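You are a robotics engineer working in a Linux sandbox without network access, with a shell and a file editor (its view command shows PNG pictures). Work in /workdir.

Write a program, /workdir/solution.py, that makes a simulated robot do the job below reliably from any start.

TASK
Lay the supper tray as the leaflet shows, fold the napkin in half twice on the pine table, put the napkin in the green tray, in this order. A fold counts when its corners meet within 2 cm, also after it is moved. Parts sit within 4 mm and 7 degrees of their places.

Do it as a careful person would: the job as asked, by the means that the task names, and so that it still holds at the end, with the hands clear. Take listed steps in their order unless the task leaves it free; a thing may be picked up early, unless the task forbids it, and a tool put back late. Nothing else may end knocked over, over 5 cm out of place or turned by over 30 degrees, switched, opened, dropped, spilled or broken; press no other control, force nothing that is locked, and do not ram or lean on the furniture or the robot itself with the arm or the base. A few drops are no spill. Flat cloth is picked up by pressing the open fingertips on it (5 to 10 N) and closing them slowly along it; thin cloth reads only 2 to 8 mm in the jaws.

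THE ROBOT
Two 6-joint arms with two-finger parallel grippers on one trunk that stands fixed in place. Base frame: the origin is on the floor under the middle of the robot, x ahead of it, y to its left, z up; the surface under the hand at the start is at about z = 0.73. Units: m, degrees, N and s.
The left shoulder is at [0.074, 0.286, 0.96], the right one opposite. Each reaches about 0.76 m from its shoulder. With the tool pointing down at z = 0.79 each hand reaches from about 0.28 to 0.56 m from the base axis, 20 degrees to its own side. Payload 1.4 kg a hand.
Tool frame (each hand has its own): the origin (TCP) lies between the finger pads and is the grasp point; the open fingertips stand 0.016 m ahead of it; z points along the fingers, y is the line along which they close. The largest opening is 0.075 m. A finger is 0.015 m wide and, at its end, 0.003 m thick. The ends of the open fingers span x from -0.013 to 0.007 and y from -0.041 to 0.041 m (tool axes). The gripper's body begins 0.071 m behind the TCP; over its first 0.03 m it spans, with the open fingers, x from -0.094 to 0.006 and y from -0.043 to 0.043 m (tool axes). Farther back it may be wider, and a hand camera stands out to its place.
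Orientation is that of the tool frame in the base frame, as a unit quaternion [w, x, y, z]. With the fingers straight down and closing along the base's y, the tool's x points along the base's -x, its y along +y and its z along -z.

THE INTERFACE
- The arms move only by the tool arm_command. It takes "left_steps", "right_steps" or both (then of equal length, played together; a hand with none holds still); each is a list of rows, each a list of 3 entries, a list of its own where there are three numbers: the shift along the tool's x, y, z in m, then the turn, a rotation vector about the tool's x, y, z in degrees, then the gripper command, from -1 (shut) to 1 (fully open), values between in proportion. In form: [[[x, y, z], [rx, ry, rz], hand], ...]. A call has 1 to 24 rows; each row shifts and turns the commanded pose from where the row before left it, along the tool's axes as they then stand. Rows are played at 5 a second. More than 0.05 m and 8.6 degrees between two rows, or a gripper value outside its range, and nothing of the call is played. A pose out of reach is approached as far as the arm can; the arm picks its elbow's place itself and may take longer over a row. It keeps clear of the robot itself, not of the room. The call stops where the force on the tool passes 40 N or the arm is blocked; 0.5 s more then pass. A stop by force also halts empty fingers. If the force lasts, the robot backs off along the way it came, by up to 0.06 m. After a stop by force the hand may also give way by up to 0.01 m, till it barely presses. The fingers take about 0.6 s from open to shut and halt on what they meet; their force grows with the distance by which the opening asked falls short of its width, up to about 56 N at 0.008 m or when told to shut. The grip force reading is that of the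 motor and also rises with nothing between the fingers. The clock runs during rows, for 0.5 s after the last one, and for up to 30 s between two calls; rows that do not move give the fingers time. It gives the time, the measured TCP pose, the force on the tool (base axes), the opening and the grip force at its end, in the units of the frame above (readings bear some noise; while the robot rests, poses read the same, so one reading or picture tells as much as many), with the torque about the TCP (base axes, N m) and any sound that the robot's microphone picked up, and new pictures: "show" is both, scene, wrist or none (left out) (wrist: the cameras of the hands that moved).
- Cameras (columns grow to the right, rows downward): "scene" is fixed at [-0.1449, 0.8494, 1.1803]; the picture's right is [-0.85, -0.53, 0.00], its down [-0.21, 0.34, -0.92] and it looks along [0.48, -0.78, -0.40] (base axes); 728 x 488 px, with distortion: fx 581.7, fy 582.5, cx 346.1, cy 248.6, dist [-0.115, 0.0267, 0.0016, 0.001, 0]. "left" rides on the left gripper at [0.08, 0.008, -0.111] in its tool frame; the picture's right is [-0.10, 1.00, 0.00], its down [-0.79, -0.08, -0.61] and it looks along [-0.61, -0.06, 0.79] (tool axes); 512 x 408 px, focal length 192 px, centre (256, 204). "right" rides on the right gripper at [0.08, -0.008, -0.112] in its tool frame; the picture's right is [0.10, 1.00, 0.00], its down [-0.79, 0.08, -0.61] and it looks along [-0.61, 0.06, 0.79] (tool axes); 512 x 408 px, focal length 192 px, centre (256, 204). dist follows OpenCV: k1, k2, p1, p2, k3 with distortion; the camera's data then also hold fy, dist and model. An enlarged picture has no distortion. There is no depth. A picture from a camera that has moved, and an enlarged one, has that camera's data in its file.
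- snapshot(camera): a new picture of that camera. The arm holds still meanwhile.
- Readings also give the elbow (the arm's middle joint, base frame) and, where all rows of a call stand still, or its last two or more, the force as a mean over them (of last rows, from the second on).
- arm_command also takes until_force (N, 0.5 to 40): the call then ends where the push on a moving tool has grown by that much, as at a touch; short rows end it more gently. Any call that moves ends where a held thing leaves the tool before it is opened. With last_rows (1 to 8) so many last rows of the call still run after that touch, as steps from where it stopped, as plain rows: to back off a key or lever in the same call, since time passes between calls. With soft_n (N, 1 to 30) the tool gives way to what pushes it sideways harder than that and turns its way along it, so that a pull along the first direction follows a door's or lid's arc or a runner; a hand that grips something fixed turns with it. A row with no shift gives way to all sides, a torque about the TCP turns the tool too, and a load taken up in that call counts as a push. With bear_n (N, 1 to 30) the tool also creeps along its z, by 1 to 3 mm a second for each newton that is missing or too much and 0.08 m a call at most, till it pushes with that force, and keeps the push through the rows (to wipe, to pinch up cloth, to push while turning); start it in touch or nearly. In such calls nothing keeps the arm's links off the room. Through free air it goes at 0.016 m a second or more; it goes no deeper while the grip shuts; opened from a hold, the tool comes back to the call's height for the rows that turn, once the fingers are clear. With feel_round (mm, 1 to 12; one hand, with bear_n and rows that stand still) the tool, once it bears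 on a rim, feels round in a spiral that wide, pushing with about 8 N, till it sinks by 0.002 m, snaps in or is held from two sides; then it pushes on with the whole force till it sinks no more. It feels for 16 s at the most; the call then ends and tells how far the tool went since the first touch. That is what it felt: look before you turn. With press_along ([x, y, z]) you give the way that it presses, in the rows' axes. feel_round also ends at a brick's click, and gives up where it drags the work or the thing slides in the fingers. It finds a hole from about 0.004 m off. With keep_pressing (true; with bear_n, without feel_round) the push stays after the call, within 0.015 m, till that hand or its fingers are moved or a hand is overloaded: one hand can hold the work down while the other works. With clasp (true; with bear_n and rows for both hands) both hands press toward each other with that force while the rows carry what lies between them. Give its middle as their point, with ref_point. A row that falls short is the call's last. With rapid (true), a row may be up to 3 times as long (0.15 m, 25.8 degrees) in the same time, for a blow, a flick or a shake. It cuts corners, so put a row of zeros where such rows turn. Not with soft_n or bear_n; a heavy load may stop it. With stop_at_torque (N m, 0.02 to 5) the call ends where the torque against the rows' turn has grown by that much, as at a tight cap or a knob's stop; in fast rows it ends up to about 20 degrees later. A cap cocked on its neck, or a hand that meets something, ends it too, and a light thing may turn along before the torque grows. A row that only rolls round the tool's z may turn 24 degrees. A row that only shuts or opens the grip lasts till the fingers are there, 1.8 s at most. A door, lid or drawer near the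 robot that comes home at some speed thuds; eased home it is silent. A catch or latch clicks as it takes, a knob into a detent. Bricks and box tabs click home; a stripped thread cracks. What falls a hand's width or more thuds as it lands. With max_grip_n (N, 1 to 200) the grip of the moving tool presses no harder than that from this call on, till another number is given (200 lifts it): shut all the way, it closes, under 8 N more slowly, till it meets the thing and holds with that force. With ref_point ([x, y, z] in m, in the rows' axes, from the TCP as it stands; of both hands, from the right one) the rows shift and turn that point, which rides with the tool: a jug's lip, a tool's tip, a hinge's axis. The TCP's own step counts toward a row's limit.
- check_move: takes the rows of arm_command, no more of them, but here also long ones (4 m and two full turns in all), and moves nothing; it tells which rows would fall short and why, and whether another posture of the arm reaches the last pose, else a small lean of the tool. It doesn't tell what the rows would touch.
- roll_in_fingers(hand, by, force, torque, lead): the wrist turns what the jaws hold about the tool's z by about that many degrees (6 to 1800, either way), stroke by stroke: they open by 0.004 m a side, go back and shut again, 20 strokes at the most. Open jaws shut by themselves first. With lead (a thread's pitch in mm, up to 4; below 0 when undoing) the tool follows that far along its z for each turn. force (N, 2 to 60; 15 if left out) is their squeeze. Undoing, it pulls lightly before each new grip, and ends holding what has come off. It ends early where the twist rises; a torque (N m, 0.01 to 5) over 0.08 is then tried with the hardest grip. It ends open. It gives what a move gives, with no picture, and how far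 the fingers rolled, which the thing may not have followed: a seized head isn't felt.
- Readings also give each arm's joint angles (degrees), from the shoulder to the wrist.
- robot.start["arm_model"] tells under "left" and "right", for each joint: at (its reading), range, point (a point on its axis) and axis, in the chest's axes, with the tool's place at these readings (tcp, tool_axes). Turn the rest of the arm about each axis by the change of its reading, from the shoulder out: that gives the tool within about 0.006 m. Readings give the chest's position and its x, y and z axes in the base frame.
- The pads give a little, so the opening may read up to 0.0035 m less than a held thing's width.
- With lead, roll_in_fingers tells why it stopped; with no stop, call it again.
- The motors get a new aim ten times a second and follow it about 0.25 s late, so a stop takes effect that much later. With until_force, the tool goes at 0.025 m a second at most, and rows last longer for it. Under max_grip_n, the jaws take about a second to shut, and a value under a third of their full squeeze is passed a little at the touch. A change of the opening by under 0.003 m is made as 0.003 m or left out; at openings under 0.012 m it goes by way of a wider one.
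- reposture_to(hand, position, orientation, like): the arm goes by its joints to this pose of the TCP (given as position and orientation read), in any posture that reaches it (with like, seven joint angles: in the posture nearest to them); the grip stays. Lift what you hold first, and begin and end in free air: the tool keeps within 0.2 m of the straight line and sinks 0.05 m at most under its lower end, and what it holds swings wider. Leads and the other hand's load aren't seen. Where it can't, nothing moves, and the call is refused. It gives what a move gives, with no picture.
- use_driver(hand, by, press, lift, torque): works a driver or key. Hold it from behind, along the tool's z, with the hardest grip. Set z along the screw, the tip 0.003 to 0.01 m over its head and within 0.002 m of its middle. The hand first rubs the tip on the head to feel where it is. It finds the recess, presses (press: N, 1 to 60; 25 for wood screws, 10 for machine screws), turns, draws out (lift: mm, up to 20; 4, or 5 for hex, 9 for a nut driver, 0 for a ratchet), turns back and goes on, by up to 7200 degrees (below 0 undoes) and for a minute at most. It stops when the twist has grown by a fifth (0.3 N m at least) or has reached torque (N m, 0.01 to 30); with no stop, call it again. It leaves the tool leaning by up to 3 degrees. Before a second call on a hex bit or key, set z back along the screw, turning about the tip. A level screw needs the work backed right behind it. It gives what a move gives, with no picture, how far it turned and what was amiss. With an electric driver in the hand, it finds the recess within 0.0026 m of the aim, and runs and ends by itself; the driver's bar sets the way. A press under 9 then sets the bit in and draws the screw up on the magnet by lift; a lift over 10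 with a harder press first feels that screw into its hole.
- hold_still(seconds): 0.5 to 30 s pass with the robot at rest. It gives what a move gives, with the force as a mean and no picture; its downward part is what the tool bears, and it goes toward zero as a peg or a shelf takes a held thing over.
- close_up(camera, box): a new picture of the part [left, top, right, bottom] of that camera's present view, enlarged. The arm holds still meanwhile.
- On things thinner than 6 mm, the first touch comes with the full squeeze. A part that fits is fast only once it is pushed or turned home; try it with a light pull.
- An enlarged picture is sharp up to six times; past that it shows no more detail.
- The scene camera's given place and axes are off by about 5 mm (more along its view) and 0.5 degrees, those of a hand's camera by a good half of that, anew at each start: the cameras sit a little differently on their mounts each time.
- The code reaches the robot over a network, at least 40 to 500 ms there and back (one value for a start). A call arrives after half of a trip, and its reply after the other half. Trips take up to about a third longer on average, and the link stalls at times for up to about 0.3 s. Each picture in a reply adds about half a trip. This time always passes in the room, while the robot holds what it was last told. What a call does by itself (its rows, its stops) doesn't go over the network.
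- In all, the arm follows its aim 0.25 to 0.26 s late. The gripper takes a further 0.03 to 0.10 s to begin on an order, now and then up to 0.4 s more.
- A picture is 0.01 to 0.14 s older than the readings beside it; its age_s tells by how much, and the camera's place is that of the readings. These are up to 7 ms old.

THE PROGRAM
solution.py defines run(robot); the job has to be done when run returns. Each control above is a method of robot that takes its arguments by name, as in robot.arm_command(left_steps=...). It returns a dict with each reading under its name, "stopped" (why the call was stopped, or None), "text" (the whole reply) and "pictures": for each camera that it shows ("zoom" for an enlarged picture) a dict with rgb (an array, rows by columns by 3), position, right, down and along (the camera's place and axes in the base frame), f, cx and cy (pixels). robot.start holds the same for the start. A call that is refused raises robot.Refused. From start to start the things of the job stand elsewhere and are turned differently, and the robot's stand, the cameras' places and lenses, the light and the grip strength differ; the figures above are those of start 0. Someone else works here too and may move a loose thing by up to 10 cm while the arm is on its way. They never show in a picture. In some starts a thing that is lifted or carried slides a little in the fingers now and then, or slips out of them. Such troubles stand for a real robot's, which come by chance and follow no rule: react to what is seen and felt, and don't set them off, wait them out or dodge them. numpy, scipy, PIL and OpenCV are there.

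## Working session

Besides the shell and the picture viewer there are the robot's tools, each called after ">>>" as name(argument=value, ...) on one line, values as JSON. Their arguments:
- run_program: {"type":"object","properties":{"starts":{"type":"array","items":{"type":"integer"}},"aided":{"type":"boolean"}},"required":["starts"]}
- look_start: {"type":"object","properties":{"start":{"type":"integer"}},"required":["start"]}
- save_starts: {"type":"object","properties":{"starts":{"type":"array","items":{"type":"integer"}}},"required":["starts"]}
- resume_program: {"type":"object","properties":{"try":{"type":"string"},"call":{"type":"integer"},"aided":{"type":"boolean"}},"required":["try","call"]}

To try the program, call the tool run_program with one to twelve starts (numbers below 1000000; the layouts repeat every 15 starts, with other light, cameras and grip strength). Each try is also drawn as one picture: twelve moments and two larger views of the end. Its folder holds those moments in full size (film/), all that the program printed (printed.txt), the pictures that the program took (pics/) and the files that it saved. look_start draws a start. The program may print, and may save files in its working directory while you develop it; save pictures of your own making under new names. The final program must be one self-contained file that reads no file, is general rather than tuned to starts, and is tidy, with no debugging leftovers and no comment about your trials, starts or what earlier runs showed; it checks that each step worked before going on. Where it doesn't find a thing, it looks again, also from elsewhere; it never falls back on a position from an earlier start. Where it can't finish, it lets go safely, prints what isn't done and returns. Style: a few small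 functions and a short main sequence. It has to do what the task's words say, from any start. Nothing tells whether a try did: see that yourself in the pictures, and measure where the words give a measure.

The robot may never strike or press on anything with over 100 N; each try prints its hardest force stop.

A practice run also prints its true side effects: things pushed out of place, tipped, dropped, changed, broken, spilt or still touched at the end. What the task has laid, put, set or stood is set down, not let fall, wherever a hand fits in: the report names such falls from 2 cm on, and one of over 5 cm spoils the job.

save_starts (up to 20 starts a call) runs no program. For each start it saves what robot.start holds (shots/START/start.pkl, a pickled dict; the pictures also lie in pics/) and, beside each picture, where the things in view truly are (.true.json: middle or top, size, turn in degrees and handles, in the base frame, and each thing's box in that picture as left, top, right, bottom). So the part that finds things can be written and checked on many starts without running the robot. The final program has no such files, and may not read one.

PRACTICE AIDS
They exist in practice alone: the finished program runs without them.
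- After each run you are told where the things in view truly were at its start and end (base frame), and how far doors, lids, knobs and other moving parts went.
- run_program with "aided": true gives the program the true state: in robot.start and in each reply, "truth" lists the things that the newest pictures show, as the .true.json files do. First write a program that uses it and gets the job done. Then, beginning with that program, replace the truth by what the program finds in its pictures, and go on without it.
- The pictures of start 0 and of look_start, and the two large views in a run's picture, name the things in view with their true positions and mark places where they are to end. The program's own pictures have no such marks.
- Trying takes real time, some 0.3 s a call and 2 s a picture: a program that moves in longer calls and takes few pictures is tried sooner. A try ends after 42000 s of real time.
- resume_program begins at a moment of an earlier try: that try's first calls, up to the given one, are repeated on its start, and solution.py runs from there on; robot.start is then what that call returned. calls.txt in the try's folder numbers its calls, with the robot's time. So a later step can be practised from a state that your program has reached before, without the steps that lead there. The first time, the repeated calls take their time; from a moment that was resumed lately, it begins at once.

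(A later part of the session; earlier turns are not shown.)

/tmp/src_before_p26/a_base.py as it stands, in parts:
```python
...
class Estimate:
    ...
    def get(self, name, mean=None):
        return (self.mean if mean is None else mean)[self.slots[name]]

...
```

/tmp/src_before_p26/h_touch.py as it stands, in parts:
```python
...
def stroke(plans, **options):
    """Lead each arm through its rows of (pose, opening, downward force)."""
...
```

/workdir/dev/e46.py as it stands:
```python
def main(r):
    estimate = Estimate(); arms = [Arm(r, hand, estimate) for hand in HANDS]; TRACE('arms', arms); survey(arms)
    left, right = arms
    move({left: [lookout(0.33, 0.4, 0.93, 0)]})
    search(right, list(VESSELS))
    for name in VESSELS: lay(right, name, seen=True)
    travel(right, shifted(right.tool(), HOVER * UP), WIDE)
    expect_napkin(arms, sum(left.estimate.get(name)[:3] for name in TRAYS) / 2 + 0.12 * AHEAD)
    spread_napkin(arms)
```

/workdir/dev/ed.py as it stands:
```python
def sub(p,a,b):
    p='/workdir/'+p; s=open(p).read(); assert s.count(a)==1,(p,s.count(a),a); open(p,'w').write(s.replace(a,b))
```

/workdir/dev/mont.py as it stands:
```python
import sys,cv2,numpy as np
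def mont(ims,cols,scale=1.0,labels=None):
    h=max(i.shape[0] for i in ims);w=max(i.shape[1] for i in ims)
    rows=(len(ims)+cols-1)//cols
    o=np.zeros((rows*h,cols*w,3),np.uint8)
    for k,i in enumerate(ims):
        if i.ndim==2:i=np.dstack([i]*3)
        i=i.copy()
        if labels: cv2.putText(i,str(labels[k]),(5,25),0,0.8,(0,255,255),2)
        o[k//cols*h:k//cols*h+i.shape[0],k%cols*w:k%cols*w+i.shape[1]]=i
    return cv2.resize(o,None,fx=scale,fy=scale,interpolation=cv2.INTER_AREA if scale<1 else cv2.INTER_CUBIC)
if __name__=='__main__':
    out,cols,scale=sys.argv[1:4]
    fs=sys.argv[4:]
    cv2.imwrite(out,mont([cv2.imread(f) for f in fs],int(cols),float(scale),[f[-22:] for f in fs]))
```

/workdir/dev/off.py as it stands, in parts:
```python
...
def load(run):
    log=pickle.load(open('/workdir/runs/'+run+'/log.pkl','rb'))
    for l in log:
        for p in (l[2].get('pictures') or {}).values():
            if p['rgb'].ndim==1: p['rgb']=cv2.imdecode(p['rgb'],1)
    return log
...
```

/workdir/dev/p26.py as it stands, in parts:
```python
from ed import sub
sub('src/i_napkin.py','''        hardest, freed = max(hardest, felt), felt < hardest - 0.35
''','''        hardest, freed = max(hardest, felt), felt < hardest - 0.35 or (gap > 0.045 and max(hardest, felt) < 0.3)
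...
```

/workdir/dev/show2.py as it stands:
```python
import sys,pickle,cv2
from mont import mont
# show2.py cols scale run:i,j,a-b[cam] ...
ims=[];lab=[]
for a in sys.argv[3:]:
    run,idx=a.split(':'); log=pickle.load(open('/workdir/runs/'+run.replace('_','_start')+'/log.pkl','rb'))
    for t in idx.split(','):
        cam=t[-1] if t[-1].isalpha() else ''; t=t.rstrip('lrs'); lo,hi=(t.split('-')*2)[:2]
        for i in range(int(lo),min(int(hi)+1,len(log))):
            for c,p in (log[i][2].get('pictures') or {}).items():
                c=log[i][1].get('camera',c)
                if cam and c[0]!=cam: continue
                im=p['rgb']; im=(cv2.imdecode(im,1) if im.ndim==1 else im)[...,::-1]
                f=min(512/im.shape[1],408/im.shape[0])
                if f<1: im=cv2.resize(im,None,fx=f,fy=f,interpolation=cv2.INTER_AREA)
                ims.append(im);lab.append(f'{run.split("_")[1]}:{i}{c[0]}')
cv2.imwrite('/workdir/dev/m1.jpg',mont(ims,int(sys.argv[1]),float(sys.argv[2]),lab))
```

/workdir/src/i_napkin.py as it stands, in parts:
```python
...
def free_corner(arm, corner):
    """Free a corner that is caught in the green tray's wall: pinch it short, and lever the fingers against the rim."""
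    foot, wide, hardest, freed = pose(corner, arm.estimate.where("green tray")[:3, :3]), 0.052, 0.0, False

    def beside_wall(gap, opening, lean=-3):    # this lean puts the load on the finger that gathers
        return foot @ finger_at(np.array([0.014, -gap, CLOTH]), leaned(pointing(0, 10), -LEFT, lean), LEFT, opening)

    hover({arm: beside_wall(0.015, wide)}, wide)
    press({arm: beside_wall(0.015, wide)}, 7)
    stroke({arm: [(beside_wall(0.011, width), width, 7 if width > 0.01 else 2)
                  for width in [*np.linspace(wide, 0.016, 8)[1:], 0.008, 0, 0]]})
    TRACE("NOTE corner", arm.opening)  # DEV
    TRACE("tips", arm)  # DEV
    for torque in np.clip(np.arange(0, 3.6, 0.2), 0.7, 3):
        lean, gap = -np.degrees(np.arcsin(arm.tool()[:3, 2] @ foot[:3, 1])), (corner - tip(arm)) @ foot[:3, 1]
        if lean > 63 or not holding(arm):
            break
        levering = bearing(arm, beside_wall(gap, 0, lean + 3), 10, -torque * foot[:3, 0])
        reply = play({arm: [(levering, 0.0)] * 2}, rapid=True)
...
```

```bash
cd /workdir; for s in 499 514 529 544 574 589 604; do echo "== $s"; grep "NOTE lever\|NOTE spread\|NOTE caught\|Failed" runs/113_start$s/out.txt | awk '/lever/{l=$0;next} l{print l; l=""} {print}' | cut -c1-100; done; echo; sed -n '/^#6[0-9] /,$p' runs/113_start559/out.txt | cut -c1-200 | tail -120
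```

```text
== 499
   NOTE spread [-17.  -0.   9.] gain 17 slack 0 [1, 3] 
   NOTE spread [-3. -7.  4.] gain 12 slack 14 [0, 2] caught
   NOTE lever 2.4000000000000004 54.4 0.0018 45 0.38 20 [1.9, 5.0, 11.0] None
   NOTE caught [ -52. -131.    3.] [0.426, 0.269, 0.745] -79.0 0
   NOTE spread [  9. -17.   5.] gain 61 slack 41 [1, 3] 
   NOTE spread [ -4. -18.  -0.] gain 11 slack 37 [1, 2] 
   NOTE spread [-0. -4. -1.] gain 1 slack 2 [1, 3] 
== 514
   NOTE spread [-14.  -3.   7.] gain 16 slack 0 [1, 3] 
   NOTE spread [-2. -8.  3.] gain 13 slack 14 [0, 2] caught
   NOTE lever 1.6 30.6 0.0016 30 0.17 7 [0.5, 0.4, 5.8] None
   NOTE caught [ -36. -134.    2.] [0.425, 0.272, 0.745] -80.0 0
   NOTE spread [ 2. -8.  5.] gain 34 slack 39 [1, 3] 
   NOTE spread [ -6. -13.  -1.] gain 7 slack 15 [1, 2] 
== 529
   NOTE spread [-14.  -2.   7.] gain 15 slack 0 [0, 2] 
   NOTE spread [-1. -8.  4.] gain 17 slack 15 [0, 2] caught
   NOTE caught [ -16. -103.    5.] [0.424, 0.273, 0.745] -80.0 0
   NOTE spread [ 10. -24.   8.] gain 113 slack 0 [1, 3] 
   NOTE spread [ -4. -14.   3.] gain 19 slack 14 [0, 2] 
   NOTE spread [-4. -9.  3.] gain 12 slack 18 [0, 2] caught
   NOTE lever 2.4000000000000004 55.7 0.0018 47 0.33 21 [0.4, 2.4, 9.0] None
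   NOTE caught [ -39. -117.   12.] [0.427, 0.268, 0.745] -79.0 0
   NOTE spread [  9. -31.   9.] gain 134 slack 0 [1, 3] 
   NOTE spread [ -6. -18.   4.] gain 30 slack 17 [0, 2] caught
   NOTE lever 1.4000000000000001 25.6 0.0018 46 0.06 4 [-0.5, 2.2, 7.1] None
   NOTE caught [ -50. -124.   14.] [0.427, 0.268, 0.745] -79.0 0
   NOTE spread [  5. -18.   4.] gain 50 slack 32 [1, 3] 
   NOTE spread [-0. -8. -1.] gain 3 slack 23 [1, 2] 
== 544
   NOTE spread [-15.  -1.   8.] gain 16 slack 3 [0, 2] 
   NOTE spread [-1. -8.  4.] gain 15 slack 18 [0, 2] caught
   NOTE lever 2.4000000000000004 58.6 0.0017 40 0.91 22 [0.3, 4.7, 12.2] None
   NOTE caught [ -16. -102.    5.] [0.427, 0.261, 0.745] -79.0 0
   NOTE spread [ 17. -47.  10.] gain 188 slack 0 [1, 3] 
   NOTE spread [ -7. -23.   6.] gain 55 slack 30 [0, 2] caught
   NOTE lever 2.4000000000000004 49.9 0.0018 57 0.28 16 [0.3, 4.1, 9.4] None
   NOTE caught [ -36. -106.    8.] [0.432, 0.246, 0.745] -78.0 0
   NOTE spread [ 12. -40.   6.] gain 150 slack 0 [1, 3] 
   NOTE spread [ -7. -20.   4.] gain 52 slack 24 [0, 2] caught
   NOTE lever 1.8 37.1 0.002 49 0.08 6 [-0.2, 1.4, 6.3] None
   NOTE caught [ -45. -116.    1.] [0.432, 0.246, 0.745] -78.0 0
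   NOTE spread [ 13. -29.   7.] gain 133 slack 0 [1, 3] 
   NOTE spread [ -5. -19.   3.] gain 48 slack 20 [0, 2] 
   NOTE spread [-7. -5.  3.] gain 10 slack 24 [0, 2] 
== 574
   NOTE spread [-13.  -0.   8.] gain 16 slack 2 [0, 2] 
   NOTE spread [ -0. -10.   4.] gain 17 slack 15 [0, 2] caught
   NOTE lever 2.4000000000000004 54.7 0.0018 44 0.35 20 [0.1, 4.5, 9.4] None
   NOTE caught [ -42. -146.   10.] [0.426, 0.271, 0.745] -80.0 0
   NOTE spread [  8. -30.   9.] gain 123 slack 92 [1, 2] 
   NOTE spread [ 2. -4. -2.] gain 1 slack 9 [1, 3] 
== 589
   NOTE spread [-13.  -2.   7.] gain 16 slack 0 [1, 3] 
   NOTE spread [ -2. -10.   4.] gain 16 slack 11 [0, 2] caught
   NOTE lever 2.4000000000000004 52.1 0.0018 48 0.29 18 [1.7, 1.6, 8.0] None
   NOTE caught [ -34. -115.   15.] [0.427, 0.264, 0.745] -79.0 0
   NOTE spread [  9. -36.   9.] gain 146 slack 0 [1, 3] 
   NOTE spread [ -7. -16.   5.] gain 31 slack 13 [0, 2] caught
   NOTE lever 1.6 31.5 0.0018 51 0.05 4 [0.2, 1.0, 5.7] None
   NOTE caught [ -46. -127.    9.] [0.427, 0.264, 0.745] -79.0 0
   NOTE spread [  2. -14.   5.] gain 40 slack 34 [1, 3] 
   NOTE spread [  0. -10.  -3.] gain 2 slack 16 [1, 2] 
== 604
   NOTE spread [-15.  -4.   7.] gain 16 slack 0 [1, 3] 
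   NOTE spread [-4. -5.  5.] gain 13 slack 13 [0, 2] caught
   NOTE lever 2.4000000000000004 55.9 0.0017 44 0.83 20 [-1.0, 4.9, 11.6] None
   NOTE caught [ -16. -105.    5.] [0.428, 0.259, 0.745] -79.0 0
   NOTE spread [ 18. -51.  10.] gain 204 slack 0 [1, 3] 
   NOTE spread [ -5. -23.   5.] gain 50 slack 38 [0, 2] caught
   NOTE lever 2.6 62.9 0.002 44 0.79 24 [0.2, 5.1, 10.6] None
   NOTE caught [ -15. -105.    5.] [0.432, 0.239, 0.745] -78.0 0
   NOTE spread [ -0. -31.   3.] gain 93 slack 71 [1, 3] 
   NOTE spread [ 23. -47.   0.] gain 151 slack 35 [0, 2] 
   NOTE spread [  0. -10.   1.] gain 19 slack 9 [0, 2] 
   NOTE spread [-1. -8.  2.] gain 16 slack 10 [0, 2] caught
   NOTE lever 2.6 58.6 0.0017 46 0.33 21 [-0.4, 3.6, 8.9] None
   NOTE caught [ -53. -123.   10.] [0.433, 0.233, 0.745] -78.0 0
   NOTE spread [ 18. -27.   1.] gain 98 slack 74 [1, 2] 
   NOTE spread [ 14. -19.  -5.] gain 23 slack 8 [0, 2] 
    raise Failed("the napkin does not come to lie flat and free")
<run_path>.Failed: the napkin does not come to lie flat and free

#60 snapshot {'camera': 'right'}
   fit r tray 152 118 118 0.18 arm [ 1.8  1.5 -0.5] [0. 0. 0.] at [ 0.3809 -0.3354  0.73  ] [-0.  -0.   0.5]
#61 close_up {'camera': 'right', 'box': [189, 129, 322, 242]}
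   fit r relish dish 34 33 32 0.17 arm [-0.1  0.4 -0. ] [-0. -0.  0.] at [ 0.4149 -0.3521  0.7606] [0.  0.6 0.3]
   ERR relish dish est-true [ 0.1 -0.5 -0.1] true-place [ 4.   1.  25.8] tilt 0.6 0 yaw -0.1 106.0
#62 t=94.5   r2 [ 0.416 -0.361  0.781] F[1.4, 0.4, -0.4] o=55.1 g=30
   steer [-0.1 -0.5 -0.1]
#63 t=95.5   r1 [ 0.417 -0.362  0.779] F[-2.4, 0.6, -0.1] o=55.1 g=30
   steer [ 1.1 -1.1  2.5]
#64 snapshot {'camera': 'right'}
   fit r tray 98 98 97 0.19 arm [0.3 0.1 0.5] [-0.  0.  0.] at [ 0.3808 -0.335   0.73  ] [-0.  -0.   0.5]
#65 close_up {'camera': 'right', 'box': [189, 132, 321, 244]}
   fit r relish dish 34 31 29 0.12 arm [ 0.  0. -0.] [-0.  0.  0.] at [ 0.4129 -0.3536  0.7533] [-0.1 -0.5  0.6]
   ERR relish dish est-true [ 0.8  0.1 -0.5] true-place [ 1.  -1.  18.8] tilt 0.5 2 yaw 0.2 106.0
#66 t=97.9   r2 [ 0.415 -0.36   0.772] F[-1.2, 0.6, 0.3] o=55.1 g=30
   steer [-0.8  0.6  0.4]
#67 t=98.9   r1 [ 0.416 -0.361  0.768] F[-3.0, 1.0, 0.4] o=55.1 g=30
   steer [0.8 0.  0.5]
#68 t=99.9   r1 [ 0.416 -0.362  0.764] F[1.5, 0.2, -1.2] o=55.1 g=30
   steer [ 0.7 -1.2  0.5]
#69 t=101.0   r1 [ 0.416 -0.361  0.761] F[0.0, 0.1, -0.5] o=55.1 g=30
   steer [ 0.2 -0.4 -0.1]
#70 snapshot {'camera': 'right'}
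   ERR relish dish est-true [ 1.8 -0.9 17.5] true-place [-0.   0.   0.8] tilt 0.5 1 yaw 0.2 106.0
#71 t=102.9   r2 [ 0.415 -0.361  0.76 ] F[-0.2, 0.7, 0.6] o=68.1 g=0
#72 t=105.3   r8 [ 0.413 -0.359  0.806] F[1.0, -0.1, -0.6] o=68.1 g=0
   steer [-2.1  1.1 -4.4]
#73 snapshot {'camera': 'right'}
   fit r tray 136 128 128 0.19 arm [ 0.3 -0.5 -0.6] [-0.  0. -0.] at [ 0.3808 -0.3349  0.73  ] [-0.  -0.   0.5]
#74 close_up {'camera': 'right', 'box': [206, 115, 309, 211]}
   fit r relish dish 48 48 48 0.0 arm [-0. -0. -0.] [-0. -0. -0.] at [ 0.411  -0.352   0.7353] [0.4 0.7 0.5]
   off relish dish [0.1 0.7 0.3] 0.8
   off tea cup [241.5  59.8  -5. ] 0.1
#75 t=107.7   r2 [ 0.413 -0.36   0.806] F[-1.3, 0.3, -0.5] o=75.0 g=0
   plan tea cup 2.14 tilt 30 spins -30 -30
   way 0 0.5 0.0 0.012
#79 t=113.1   r12 [ 0.647 -0.369  0.832] F[-1.3, 0.5, -0.2] o=75.0 g=0
#80 snapshot {'camera': 'right'}
#81 close_up {'camera': 'right', 'box': [211, 73, 320, 190]}
   fit r tea cup 75 75 75 0.09 arm [-0.2  0.  -0.8] [ 0.  0. -0.] at [ 0.6582 -0.3657  0.7301] [-0.2 -0.1 -0. ]
#82 t=115.8   r4 [ 0.661 -0.368  0.823] F[-1.2, -0.2, -0.3] o=75.0 g=0
   steer [ 0.4 -0.3  3.2]
#83 close_up {'camera': 'right', 'box': [203, 72, 320, 196]}
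   fit r tea cup 76 76 76 0.1 arm [-0. -0. -0.] [ 0.  0. -0.] at [ 0.6586 -0.3653  0.7301] [-0.1 -0.1  0. ]
#84 t=118.0   r4 [ 0.662 -0.368  0.803] F[-1.9, -0.7, 0.6] o=75.0 g=0
   steer [ 1.2 -0.1  1.2]
#85 t=119.2   r2 [ 0.661 -0.37   0.789] F[-5.4, 0.7, 0.5] o=75.0 g=0
   steer [-0.2 -2.4 -0.7]
#86 snapshot {'camera': 'right'}
   ERR tea cup est-true [ 4.6  0.4 -0.2] true-place [243.   61.   -4.7] tilt 0.2 0 yaw -0.5 129.0
#87 t=122.3 {'max_grip_n': 30}  r4 [ 0.66  -0.368  0.787] F[-0.7, 0.5, 0.3] o=52.1 g=29
   way 0.026 0.5 0.0 0.012
#89 t=124.3   r4 [ 0.655 -0.367  0.799] F[-2.3, 0.6, 0.1] o=52.1 g=29
#90 t=129.5  stopped in row 14 (right hand): the held thing left the tool; the commanded pose is now the measured one r14 [ 0.417 -0.436  0.818] F[-2.0, 0.8, 0.1] o=0.0 g=14
Trying the tea cup again: a move was stopped: stopped in row 14 (right hand): the held thing left the tool; the commanded pose is now the measured one
#91 t=131.5   r6 [ 0.417 -0.435  0.876] F[0.2, -0.4, -0.4] o=0.0 g=39
   way 0 0.5 0.0 0.012
#93 t=134.5   r9 [ 0.591 -0.354  0.932] F[-4.3, 0.7, -1.7] o=75.0 g=0
#94 snapshot {'camera': 'right'}
   spot tea cup 0.33 0.59 [ 0.646 -0.086]
   way 0 0.5 0.0 0.012
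#96 t=137.3   r5 [ 0.519 -0.326  0.935] F[-3.5, 0.3, -0.5] o=75.0 g=0
#97 snapshot {'camera': 'right'}
   fit r tray 36 36 25 0.67 arm [1.5 0.4 0.3] [-0.  -0.1  0.5] at [ 0.3807 -0.335   0.73  ] [-0.  -0.   0.4]
   spot tea cup 0.29 0.69 [ 0.642 -0.038]
   way 0 0.5 0.0 0.012
#99 t=140.1   r5 [ 0.602 -0.324  0.936] F[-2.0, -0.2, -1.0] o=75.0 g=0
#100 snapshot {'camera': 'right'}
   spot tea cup 0.37 0.6 [ 0.652 -0.044]
#101 close_up {'camera': 'right', 'box': [426, 75, 512, 156]}
   fit r tea cup 70 19 14 0.51 arm [ 0.1  0.  -0.2] [-0.  0. -0.] at [ 0.6501 -0.0438  0.73  ] [ 0.  -0.1 -0. ]
   fit r tea cup 71 19 14 0.5 arm [ 0.1  0.  -0.2] [-0.  0. -0.] at [ 0.6502 -0.0436  0.73  ] [ 0.  -0.1 -0. ]
   way 0 0.5 0.0 0.012
#103 t=145.4   r15 [ 0.37  -0.045  0.936] F[-1.3, -1.7, -1.3] o=75.0 g=0
#104 snapshot {'camera': 'right'}
   fit r tray 20 19 19 0.23 arm [-0.3 -1.7  0.2] [-0.2  0.1  0. ] at [ 0.3807 -0.3349  0.73  ] [-0.   0.   0.4]
   fit r green tray 17 17 17 0.22 arm [ 0.5  1.2 -2.3] [-0.4 -0.1 -0. ] at [0.4152 0.2772 0.73  ] [ 0.   0.  10.2]
   spot tea cup 0.23 0.57 [0.632 0.068]
   way 0 0.5 0.0 0.012
#106 t=148.3   r5 [0.339 0.044 0.937] F[-1.4, -1.0, -1.1] o=75.0 g=0
#107 snapshot {'camera': 'right'}
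   fit r green tray 31 31 27 0.12 arm [-1.1 -0.4 -0.9] [-0.2  0.2  0.2] at [0.416  0.2775 0.73  ] [ 0.   0.  10.2]
   spot tea cup 0.31 0.4 [ 0.608 -0.132]
   way 0 0.5 0.0 0.012
#109 t=152.5   r12 [ 0.544 -0.177  0.94 ] F[-4.5, -1.0, -0.9] o=75.0 g=0
#110 snapshot {'camera': 'right'}
   spot tea cup 0.27 0.48 [0.658 0.044]
   way 0 0.5 0.0 0.012
#112 t=155.7   r7 [ 0.377 -0.167  0.936] F[2.4, 1.4, 0.7] o=75.0 g=0
#113 snapshot {'camera': 'right'}
   fit r tray 121 120 114 0.16 arm [ 1.9 -1.2 -0.2] [-0.1 -0.1  0.7] at [ 0.3806 -0.335   0.73  ] [-0.   0.   0.4]
   fit r green tray 49 49 49 0.1 arm [ 0.7 -0.1 -0.4] [-0.  -0.1 -0.2] at [0.4156 0.2775 0.73  ] [ 0.   0.  10.2]
   spot tea cup 0.23 0.22 [ 0.62  -0.076]
   way 0 0.5 0.0 0.012
#115 t=158.9   r7 [ 0.382 -0.327  0.935] F[1.1, 0.1, -0.5] o=75.0 g=0
#116 snapshot {'camera': 'right'}
   fit r tray 172 172 172 0.22 arm [1.1 2.3 0.1] [ 0.2 -0.2  0.6] at [ 0.3806 -0.3349  0.73  ] [-0.   0.   0.3]
   spot tea cup 0.26 0.62 [ 0.622 -0.032]
Traceback (most recent call last):
  File "solution.py", line 2054, in run
    try: (globals().get('main') or _run)(rec)
         ~~~~~~~~~~~~~~~~~~~~~~~~~~~~~~~^^^^^
  File "solution.py", line 2064, in main
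    for name in VESSELS: lay(right, name, seen=True)
                         ~~~^^^^^^^^^^^^^^^^^^^^^^^^
  File "solution.py", line 1168, in lay
    search(arm, [name])
    ~~~~~~^^^^^^^^^^^^^
  File "solution.py", line 1042, in search
    raise Failed(f"the {missing[0]} was not found")
<run_path>.Failed: the tea cup was not found
wall 153.00126791000366 cpu 15.545311095
```

```bash
cd /workdir; grep -l "held thing left" runs/*/out.txt runs/*/printed.txt 2>/dev/null | while read f; do echo "$f $(grep -h 'Trying.*held thing left' $f | cut -c1-34 | tr '\n' ' ') $(grep -c 'Not done' $f)"; done; ls -d runs/*/ | wc -l; cat src/g_laying.py | sed -n 1,120p
```

```text
runs/006_start34/out.txt  0
runs/006_start37/out.txt  0
runs/006_start41/out.txt  0
runs/007_start31/out.txt  0
runs/008_start35/out.txt  0
runs/015_start30/out.txt  0
runs/015_start35/out.txt  0
runs/015_start50/out.txt  0
runs/015_start52/out.txt  0
runs/016_start37/out.txt  0
runs/016_start38/out.txt  0
runs/018_start67/out.txt  0
runs/018_start68/out.txt  0
runs/021_start30/out.txt  0
runs/034_start154/out.txt Trying again: a stroke was stopped Trying again: a stroke was stopped Trying again: a stroke was stopped  1
runs/035_start172/out.txt Trying the rice bowl again: a move  0
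runs/037_start42/out.txt  0
runs/038_start201/out.txt  0
runs/042_start214/out.txt Trying again: a stroke was stopped  1
runs/058_start259/out.txt  1
runs/099_start381/out.txt Trying the relish dish again: a mo  0
runs/113_start559/out.txt Trying the tea cup again: a move w  0
runs/113_start589/out.txt Trying the tea cup again: a move w  0
runs/103_start417/printed.txt Trying the rice bowl again: a move  0
469
# ---------------------------------------------------------------- laying the tray

def holds(name):
    """Ways to hold a thing, as the tilt and the tool's pose in the thing's frame."""
    if name in STICKS:
        return [(tilt, tips_at(np.array([0, -0.017, -0.002]), pointing(90, tilt))) for tilt in (0, -10, 10)]
    vessel, tilts = VESSELS[name], (0, 10, 20, 30, 35, 40, 45, 50)
    if 2 * vessel.radius < WIDE:
        # A tall one can also be taken at arm's length, with the very fingertips.
        grips = [(tilt, 0) for tilt in tilts] + [(55, 0.006), (60, 0.006), (60, 0.011)] * (vessel.height > 0.05)
        return [(tilt, pose((-0.002 - back, 0, 0.7 * vessel.height + 0.006 + 0.45 * back), pointing(0, tilt)))
                for tilt, back in grips]
    return [(tilt, tips_at(np.array([0.0002 * tilt - 0.005, side * (vessel.radius - 0.005), vessel.height - 0.015]),
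                           pointing(0, tilt, -11 * side))) for side in (1, -1) for tilt in tilts]


def plan_grip(arm, name, opening):
    """The tool's poses, in the thing's frame, to take it where it is and to put it on its place."""
    estimate, plans = arm.estimate, []
    # A vessel may be turned about its upright; a chopstick rolls about its length to suit the jaws.
    angles = np.arange(-135, 136, 15) if name in VESSELS else np.arange(0, 41, 5)
    spins = [pose(rotation=turn(np.radians(angle) * np.eye(3)[2 if name in VESSELS else 1])) for angle in angles]
    ends = level(estimate.where(name)), place_of(estimate, name)
    hands = hand_points(opening), hand_points(OPENINGS[name][2])

    def cost(tool, hand):
        gap = clearance(estimate, apply(tool, hand), name)
        room = min(arm.room(tool), arm.room(shifted(tool, HOVER * UP))) if gap > 0.003 else -1
        return 0.01 / min(gap, 0.02) + 8 / min(room, 35) if room > 2 else np.inf

    @functools.cache
    def free(end, spin, hold):
        tool = ends[end] @ spins[spin] @ holds(name)[hold][1]
        return allowed(arm, [shifted(tool, (-0.003, 0, HOVER)), tool], opening)

    turning = np.abs(np.subtract.outer(angles, angles)) / 300 if name in VESSELS else np.add.outer(angles, angles) / 30
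    for k, (tilt, hold) in enumerate(holds(name)):
        costs = np.add.outer(*([cost(end @ spin @ hold, hand) for spin in spins] for end, hand in zip(ends, hands)))
        plans += [(costs[i, j] + turning[i, j] + abs(tilt) / 50, i, j, k)
                  for i, j in np.argwhere(np.isfinite(costs)) if abs(angles[i] - angles[j]) < 170]
    for _, i, j, k in sorted(plans):
        if free(0, i, k) and free(1, j, k):
            TRACE("plan", name, round(_, 2), "tilt", holds(name)[k][0], "spins", angles[i], angles[j])  # DEV
            return spins[i] @ holds(name)[k][1], spins[j] @ holds(name)[k][1]
    raise Failed(f"the {name} can't be reached")


def pick_up(arm, name, hold, opening):
    """Close in on a thing, looking once more just before the fingers reach it, and take it; the hold it got."""
    estimate = arm.estimate

    def above(height):
        return shifted(level(estimate.where(name)) @ hold, height * UP)

    travel(arm, above(HOVER), opening)
    look(arm)
    for heights in ([0.03], [0.012, 0.0]):
        if not measure(arm, name, level(estimate.where(name)), 0.55):    # part of a rim may not stand out
            raise Failed(f"the {name} is no longer there")
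        for height in heights:
            steer({arm: above(height)})
    TRACE("picture", arm, name)  # DEV
    if np.linalg.norm(difference(arm.tool(), above(0))[:3]) > 0.006:
        raise Failed(f"the fingers did not get round the {name}")
    grip([arm], 0.0, 4, max_grip_n=30)
    if not holding(arm):
        raise Failed(f"the fingers missed the {name}")
    # The shutting jaws bring the thing to their middle.
    aside = np.linalg.inv(arm.tool())[1] @ above(0)[:, 3]
    return np.linalg.inv(estimate.where(name)) @ arm.tool() @ pose((0, aside, 0))


def set_down(arm, name, hold, nudge):
    """Carry a thing to its place, see how it lies in the fingers, and lower it till it all but touches."""
    estimate = arm.estimate
    points = np.r_[hand_points(arm.opening), apply(np.linalg.inv(hold), BODIES[name])]
    path = plan_way(arm, arm.tool(), place_of(estimate, name) @ hold, points, (0.026, 0.045, 0.08), name)
    move({arm: path[:1]}, step=0.008)
    move({arm: path[1:]}, step=0.02)
    for heights in ([0.02, 0.015], [0.011, 0.007, 0.003, 0]):
        view = look(arm)
        if not holding(arm):
            raise Failed(f"the {name} slipped out of the fingers")
        if "tray" not in view.trays and find_tray(view, "tray", False):
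            return set_down(arm, name, hold, nudge)
        if measure(arm, name, arm.tool() @ np.linalg.inv(hold)):
            hold = np.linalg.inv(estimate.where(name)) @ arm.tool()
        TRACE("error", arm, name)  # DEV
        for height in heights:
            steer({arm: place_of(estimate, name) @ pose((0, nudge, height)) @ hold})
    TRACE("picture", arm, name)  # DEV
    grip([arm], max(OPENINGS[name][2], arm.opening + 0.0033), 2)
    steer({arm: shifted(arm.tool(), HOVER * UP)})


def let_go(arm):
    """Lower what the hand holds till it touches down, open the fingers and raise the hand."""
    if holding(arm):
        for _ in range(3):
            grip([arm], 0.0, 20, bear_n=3)
        grip([arm], min(WIDE, arm.opening + 0.012), 2)
    if arm.tool()[2, 3] < CLEAR:
        play({arm: [(shifted(arm.aim, height * UP), arm.asked) for height in np.linspace(0.01, 0.06, 6)]})


def offset_of(estimate, name):
    return np.linalg.inv(place_of(estimate, name)) @ estimate.where(name)


def in_place(estimate, name, within, across=1.0):
    """Whether a thing sits on its place; of a chopstick's offset across its length only that share counts."""
    off = offset_of(estimate, name)
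    TRACE("off", name, np.round(off[:3, 3] * 1e3, 1), round(lean_of(off), 1))  # DEV
    if name in VESSELS:    # a vessel that stands level near its ring stands in it
        return np.linalg.norm(off[:3, 3]) < 0.005 and lean_of(off) < 3.5
    return np.hypot(across * off[0, 3], off[1, 3]) < within and abs(yaw_of(off[:3, 0])) < 4


def lay(arm, name, seen=False, nudge=0.0):
    """Put a thing on its place, aiming to the left by the nudge, and try again till it is seen to sit there."""
```

View /workdir/runs/113_start559/film.png

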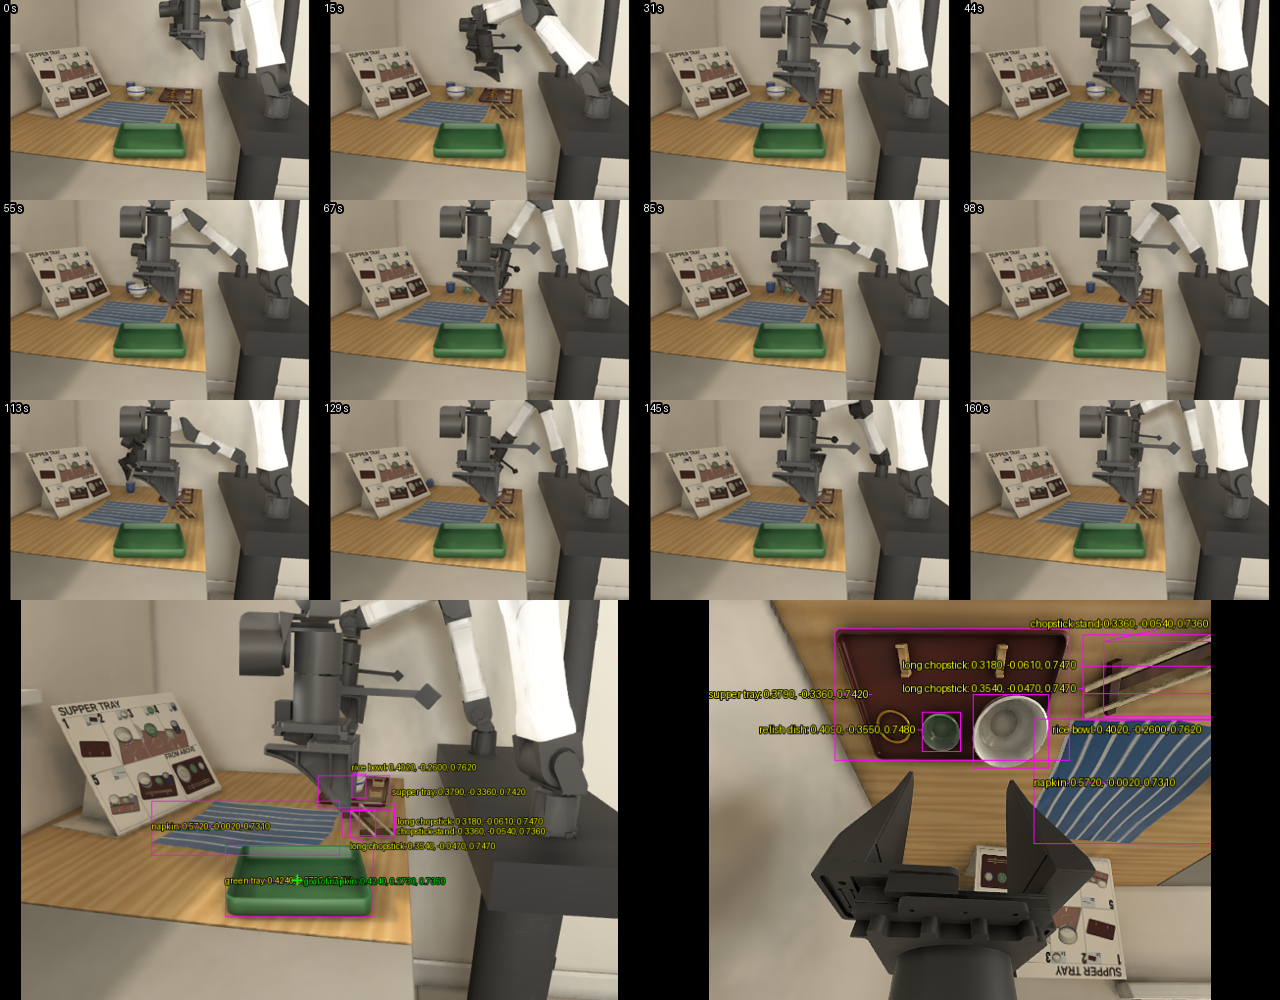

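```bash
cd /workdir; for s in 499 514 529 544 574 589 604; do echo "== $s"; grep -A22 "plan tea cup" runs/113_start$s/out.txt | grep "plan\|ERR\|max_grip\|way 0.0\|stopped\|Trying\| r1[0-9] " | cut -c1-210; done; grep -A12 "Trying the tea cup" runs/113_start589/out.txt | cut -c1-170; grep -n "def plan_way" -A32 src/d_moving.py
```

```text
== 499
   plan tea cup 2.16 tilt 30 spins -15 -30
   way 0 0.5 0.0 0.012
#79 t=100.4   r14 [ 0.652 -0.37   0.834] F[-1.5, -0.3, -0.1] o=74.5 g=0
   ERR tea cup est-true [ 2.2  1.  -0.2] true-place [243.   61.   -4.7] tilt 0.2 0 yaw -0.4 129.0
#87 t=108.1 {'max_grip_n': 30}  r4 [ 0.66  -0.368  0.79 ] F[-0.3, 0.4, 0.2] o=52.6 g=29
   way 0.026 0.5 0.0 0.012
#90 t=113.3   r14 [ 0.415 -0.434  0.82 ] F[0.9, 0.2, -1.6] o=52.6 g=29
== 514
   plan tea cup 2.15 tilt 30 spins -15 -30
   way 0 0.5 0.0 0.012
#79 t=112.2   r13 [ 0.651 -0.372  0.839] F[-0.2, -0.2, 0.1] o=74.9 g=0
   ERR tea cup est-true [ 2.5 -0.2 -0.2] true-place [243.   61.   -4.7] tilt 0.2 0 yaw -0.7 129.0
Trying the tea cup again: the fingers did not get round the tea cup
   way 0 0.5 0.0 0.012
   plan tea cup 2.17 tilt 30 spins -15 -30
   way 0 0.5 0.0 0.012
   ERR tea cup est-true [ 1.8 -2.4 -0.2] true-place [243.   61.   -4.7] tilt 0.1 0 yaw -0.7 129.0
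#104 t=137.9 {'max_grip_n': 30}  r4 [ 0.657 -0.372  0.788] F[-1.0, 0.6, 0.4] o=52.6 g=29
   way 0.026 0.5 0.0 0.012
#107 t=143.5   r14 [ 0.413 -0.435  0.818] F[2.9, -0.4, -1.0] o=52.6 g=30
== 529
   plan tea cup 2.15 tilt 30 spins -15 -30
   way 0 0.5 0.0 0.012
#79 t=89.8   r13 [ 0.65  -0.37   0.838] F[1.2, -0.8, -0.3] o=75.0 g=0
   ERR tea cup est-true [ 3.3  0.2 -0.1] true-place [243.   61.   -4.7] tilt 0.2 0 yaw -0.6 129.0
#87 t=96.1 {'max_grip_n': 30}  r4 [ 0.659 -0.367  0.786] F[0.4, -0.6, 0.6] o=52.6 g=30
   way 0.026 0.5 0.0 0.012
#90 t=100.8   r14 [ 0.414 -0.436  0.813] F[1.9, -0.3, -1.9] o=52.6 g=30
== 544
   plan tea cup 2.16 tilt 35 spins -45 -45
   way 0 0.5 0.0 0.012
#79 t=99.6   r12 [ 0.648 -0.37   0.834] F[-3.1, 0.4, 0.4] o=75.0 g=0
   ERR tea cup est-true [ 3.6  1.  -0.3] true-place [243.   61.   -4.7] tilt 0.1 0 yaw -0.5 129.0
#87 t=107.3 {'max_grip_n': 30}  r4 [ 0.662 -0.366  0.79 ] F[-1.0, -0.5, -0.3] o=52.2 g=26
   way 0.026 0.5 0.0 0.012
#90 t=112.6   r14 [ 0.416 -0.435  0.82 ] F[1.6, -0.7, -0.4] o=52.2 g=26
== 574
   plan tea cup 2.15 tilt 30 spins -15 -30
   way 0 0.5 0.0 0.012
#79 t=90.8   r14 [ 0.65  -0.372  0.832] F[-1.9, 0.7, -0.9] o=74.9 g=0
   ERR tea cup est-true [ 2.6  1.  -0.2] true-place [243.   61.   -4.7] tilt 0.2 0 yaw -0.5 129.0
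#87 t=97.3 {'max_grip_n': 30}  r4 [ 0.661 -0.368  0.788] F[0.8, -0.8, 0.0] o=52.5 g=29
   way 0.026 0.5 0.0 0.012
#90 t=102.2   r14 [ 0.415 -0.436  0.816] F[1.1, -0.7, -1.7] o=52.5 g=30
== 589
   plan tea cup 2.16 tilt 30 spins -15 -30
   way 0 0.5 0.0 0.012
#79 t=109.8   r13 [ 0.654 -0.371  0.84 ] F[0.3, -0.3, -0.4] o=75.0 g=0
   ERR tea cup est-true [ 3.3  0.4 -0.1] true-place [243.   61.   -4.7] tilt 0.2 0 yaw -0.5 129.0
#87 t=118.4 {'max_grip_n': 30}  r4 [ 0.662 -0.368  0.791] F[-0.8, 0.3, 0.1] o=52.8 g=30
   way 0.026 0.5 0.0 0.012
#90 t=123.5  stopped in row 6 (right hand): the held thing left the tool; the commanded pose is now the measured one r14 [ 0.568 -0.394  0.819] F[-1.5, 0.7, -0.2] o=0.0 g=0
Trying the tea cup again: a move was stopped: stopped in row 6 (right hand): the held thing left the tool; the commanded pose is now the measured one
   way 0 0.5 0.0 0.012
   plan tea cup 1.9 tilt 20 spins -45 -45
   way 0 0.5 0.0 0.012
   ERR tea cup est-true [ 2.7 -1.8 -0.1] true-place [191.   53.   -4.7] tilt 0.3 0 yaw -0.5 117.0
#108 t=143.0 {'max_grip_n': 30}  r4 [ 0.609 -0.38   0.783] F[0.1, -1.2, 0.7] o=52.5 g=30
   way 0.026 0.5 0.0 0.012
#111 t=148.0   r11 [ 0.415 -0.438  0.815] F[3.3, 0.1, -1.6] o=52.5 g=30
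== 604
   plan tea cup 2.15 tilt 30 spins -15 -30
   way 0 0.5 0.0 0.012
#79 t=108.7   r14 [ 0.655 -0.374  0.844] F[-3.2, 0.1, -0.4] o=74.9 g=0
   ERR tea cup est-true [ 2.8  0.7 -0.1] true-place [243.   61.   -4.7] tilt 0.2 0 yaw -0.5 129.0
#87 t=117.0 {'max_grip_n': 30}  r4 [ 0.659 -0.369  0.79 ] F[0.3, -0.2, 1.5] o=52.8 g=30
   way 0.026 0.5 0.0 0.012
#90 t=122.5   r14 [ 0.414 -0.437  0.821] F[1.4, -0.5, -2.1] o=52.8 g=30
Trying the tea cup again: a move was stopped: stopped in row 6 (right hand): the held thing left the tool; the commanded pose is now the measured one
#91 t=125.5   r6 [ 0.567 -0.394  0.874] F[-0.3, 0.5, -1.2] o=0.0 g=0
   way 0 0.5 0.0 0.012
#93 t=127.8   r5 [ 0.592 -0.354  0.934] F[-3.4, 0.3, -2.0] o=75.0 g=0
#94 snapshot {'camera': 'right'}
   spot tea cup 0.77 0.12 [ 0.608 -0.376]
#95 close_up {'camera': 'right', 'box': [202, 31, 282, 130]}
   fit r tea cup 76 76 76 0.08 arm [ 0.  -0.  -0.2] [-0. -0.  0.] at [ 0.6056 -0.3759  0.73  ] [0.1 0.2 0. ]
   off tea cup [192.8  53.4  -5. ] 0.2
#96 t=130.0   r2 [ 0.592 -0.354  0.935] F[-1.2, -0.8, -1.1] o=75.0 g=0
   plan tea cup 1.9 tilt 20 spins -45 -45
   way 0 0.5 0.0 0.012
#100 t=134.4   r8 [ 0.609 -0.377  0.838] F[4.2, -0.4, 0.1] o=75.0 g=0
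```

```bash
cd /workdir; python3 - <<'E'
import pickle,numpy as np,cv2
row=[]
for s in (499,514,529,544,574,589):
    log=pickle.load(open(f'/workdir/runs/113_start{s}/log.pkl','rb')); c=len(log)-1
    while 'left' not in log[c][2].get('pictures',{}): c-=1
    p=log[c][2]['pictures']['left']; im=cv2.imdecode(p['rgb'],1)
    xs=np.linspace(0.78,0.33,380); ys=np.linspace(0.25,-0.2,380)
    X,Y=np.meshgrid(xs,ys,indexing='ij'); P=np.stack([X,Y,np.full_like(X,.732)],-1)-p['position']
    z=P@p['along']; u=p['f']*(P@p['right'])/z+p['cx']; v=p['f']*(P@p['down'])/z+p['cy']
    w=cv2.remap(im,u.astype('f4'),v.astype('f4'),cv2.INTER_CUBIC)[:,:,::-1].copy()
    cv2.putText(w,f'{s}:{c}',(4,18),0,.6,(0,255,255),2); row.append(w)
cv2.imwrite('/workdir/dev/m1.jpg',np.vstack([np.hstack(row[:3]),np.hstack(row[3:])]))
E
for s in 499 544 604; do grep -n "close_up\|NOTE corner" runs/113_start$s/out.txt | grep -A3 "NOTE corner" | grep "#" | cut -d'#' -f2 | cut -d' ' -f1 | tr '\n' ' '; echo; done
```

```text
119 136 138 
119 136 148 165 167 181 195 197 
119 136 148 166 190 208 210 
```

View /workdir/dev/m1.jpg

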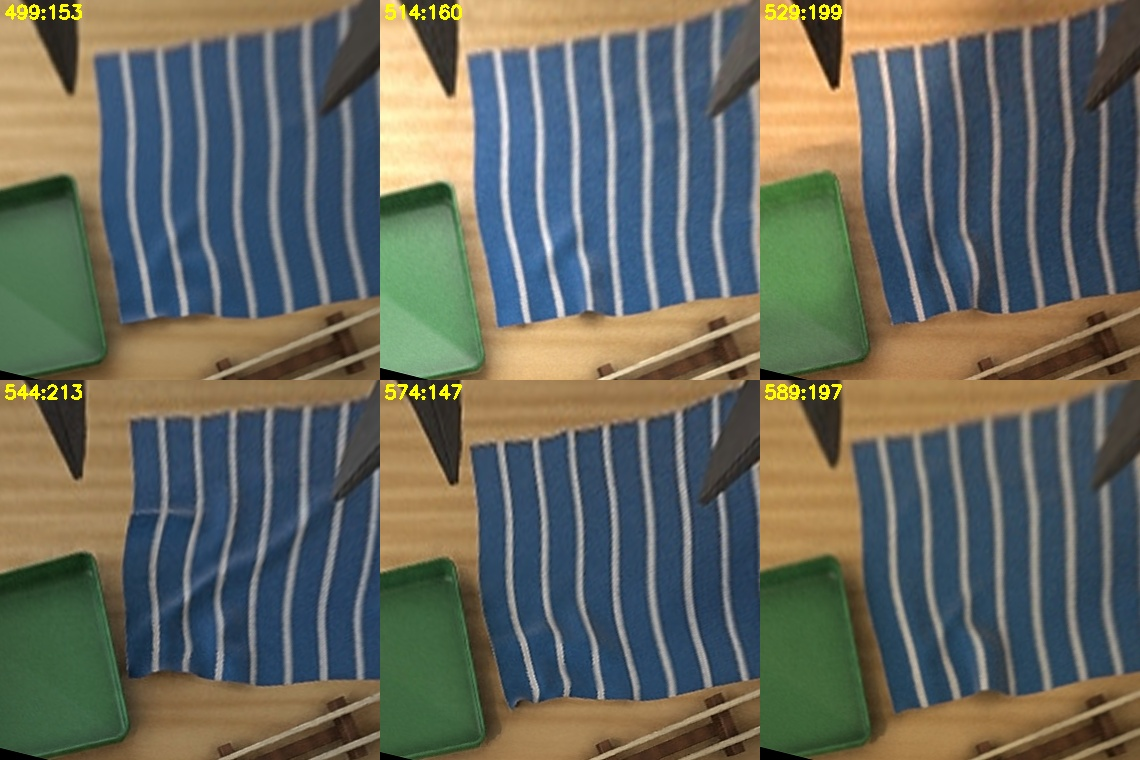

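```bash
cd /workdir/dev; python3 show2.py 4 0.75 113_499:119,136,138 113_514:136 113_544:119,136 113_604:119,136,148,166,190,208; for s in 499 514 574 544 604; do echo == $s; grep -m1 -A16 "NOTE corner" ../runs/113_start$s/out.txt | head -1;  grep "NOTE lever" ../runs/113_start$s/out.txt | head -14 | awk '{printf "%s/%s/%s/%s ",$4,$6,$7,$8} END{print ""}'; done
```

```text
== 499
   NOTE corner 0.0018
-0.5/27/0.1/4 4.0/30/0.17/4 7.6/30/0.14/4 10.9/30/0.14/4 14.2/30/0.09/4 18.2/31/0.15/4 22.5/34/0.08/4 27.4/36/0.09/4 32.3/38/0.41/6 37.7/42/0.69/8 42.7/43/0.65/12 48.4/44/0.9/16 54.4/45/0.38/20 
== 514
   NOTE corner 0.002
-1.6/19/0.09/4 3.7/23/0.13/4 7.3/23/0.18/4 10.8/22/0.22/3 14.3/23/0.17/4 18.4/24/0.39/4 22.5/27/0.61/6 26.5/28/0.76/7 30.6/30/0.17/7 
== 574
   NOTE corner 0.0018
-0.4/25/0.12/4 4.2/28/0.08/4 8.1/30/0.14/3 11.7/30/0.16/3 15.5/30/0.1/3 19.2/30/0.13/3 23.7/33/0.11/3 27.8/34/0.15/3 32.4/37/0.38/5 37.8/40/0.57/8 42.9/42/0.83/11 48.4/43/0.83/15 54.7/44/0.35/20 
== 544
   NOTE corner 0.0017
-0.3/24/0.1/3 4.3/28/0.14/3 8.2/28/0.14/3 11.9/28/0.16/3 15.6/28/0.1/3 19.7/28/0.06/3 24.8/30/0.06/3 29.5/32/0.35/4 34.6/35/0.48/6 39.6/37/0.58/10 45.4/38/0.47/13 51.6/39/0.52/18 58.6/40/0.91/22 -0.9/26/0.11/2 
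== 604
   NOTE corner 0.0066
-0.7/25/0.09/4 4.5/30/0.13/4 8.0/30/0.13/4 11.7/30/0.12/4 15.6/29/0.14/4 19.2/30/0.1/4 23.5/32/0.08/3 28.1/34/0.2/4 33.0/37/0.41/6 38.3/40/0.54/9 43.8/42/0.75/12 49.4/43/0.89/16 55.9/44/0.83/20 -0.8/23/0.16/3 
```

View /workdir/dev/m1.jpg

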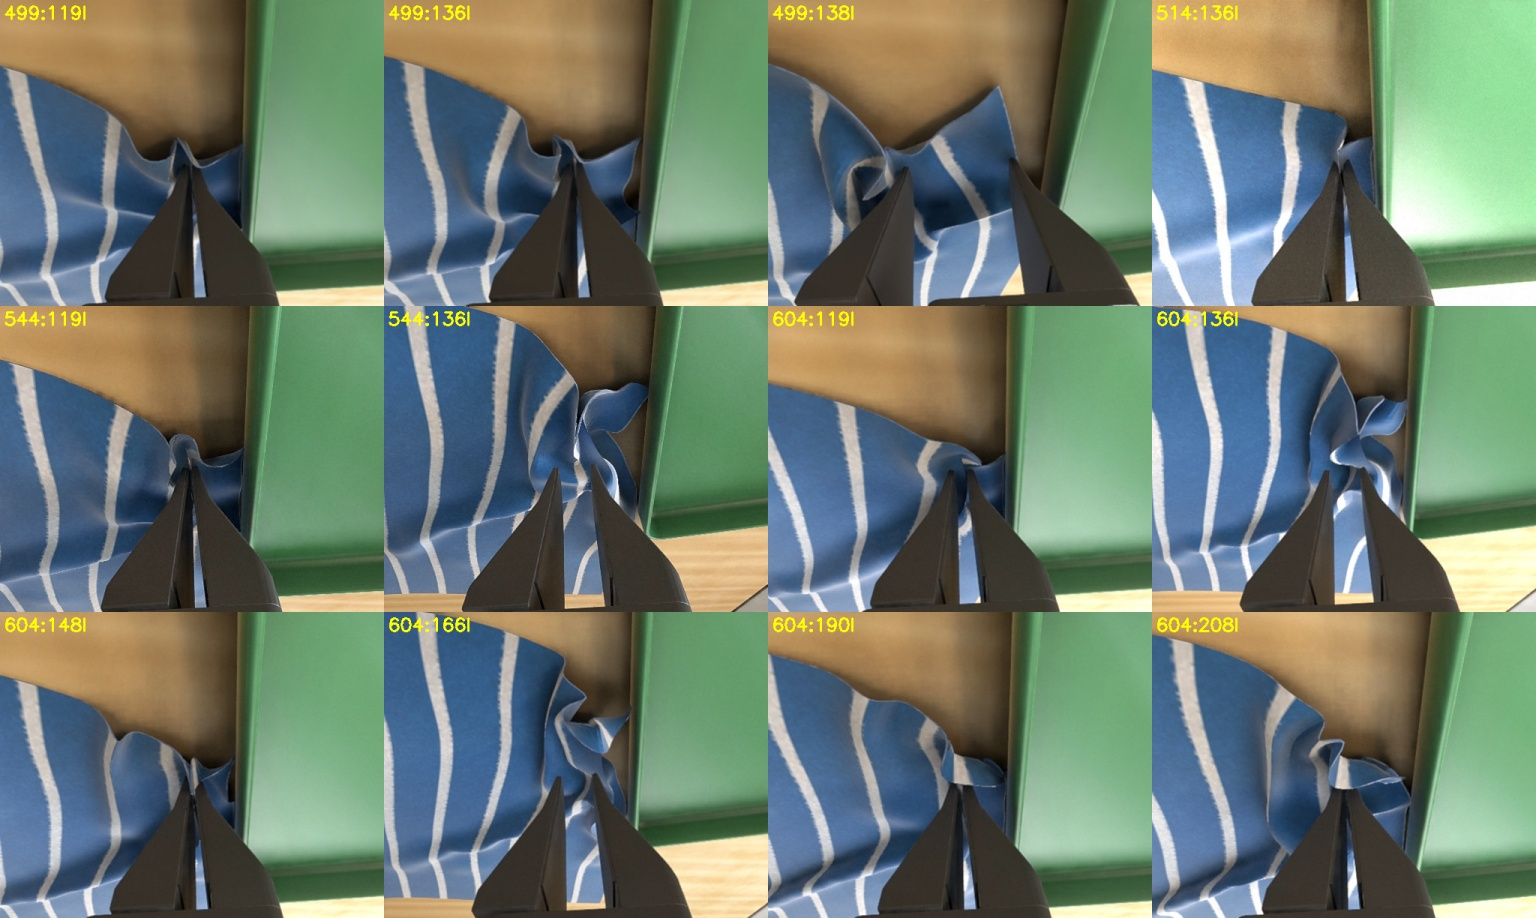

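```bash
cd /workdir/dev; cat > p27.py <<'E'
from ed import sub
sub('src/i_napkin.py','''    stroke({arm: [(beside_wall(0.011, width), width, 7 if width > 0.01 else 2)
''','''    stroke({arm: [(beside_wall(0.002 + 0.15 * width, width), width, 7 if width > 0.01 else 2)
''')
E
python3 p27.py; cd ..; python3 dev/build.py e46.py; cat > dev/lev.sh <<'E'
for d in /workdir/runs/$1_start*; do echo "== ${d##*start}"; grep "NOTE lever\|NOTE spread\|NOTE caught\|NOTE corner\|Failed:" $d/out.txt | awk '/lever/{printf "%d/%s/%s ",$4,$6,$7;next} /corner/{printf "\n  pinch %s: ",$3;next} /caught \[/{printf "\n  %s\n",$0;next} /spread/{s=$0; sub(/.*gain/,"g",s); sub(/ slack /,"s",s); sub(/\[.*\]/,"",s); printf " |%s",s; next} {print}'; echo; done
E
```

```text
2067 lines
```

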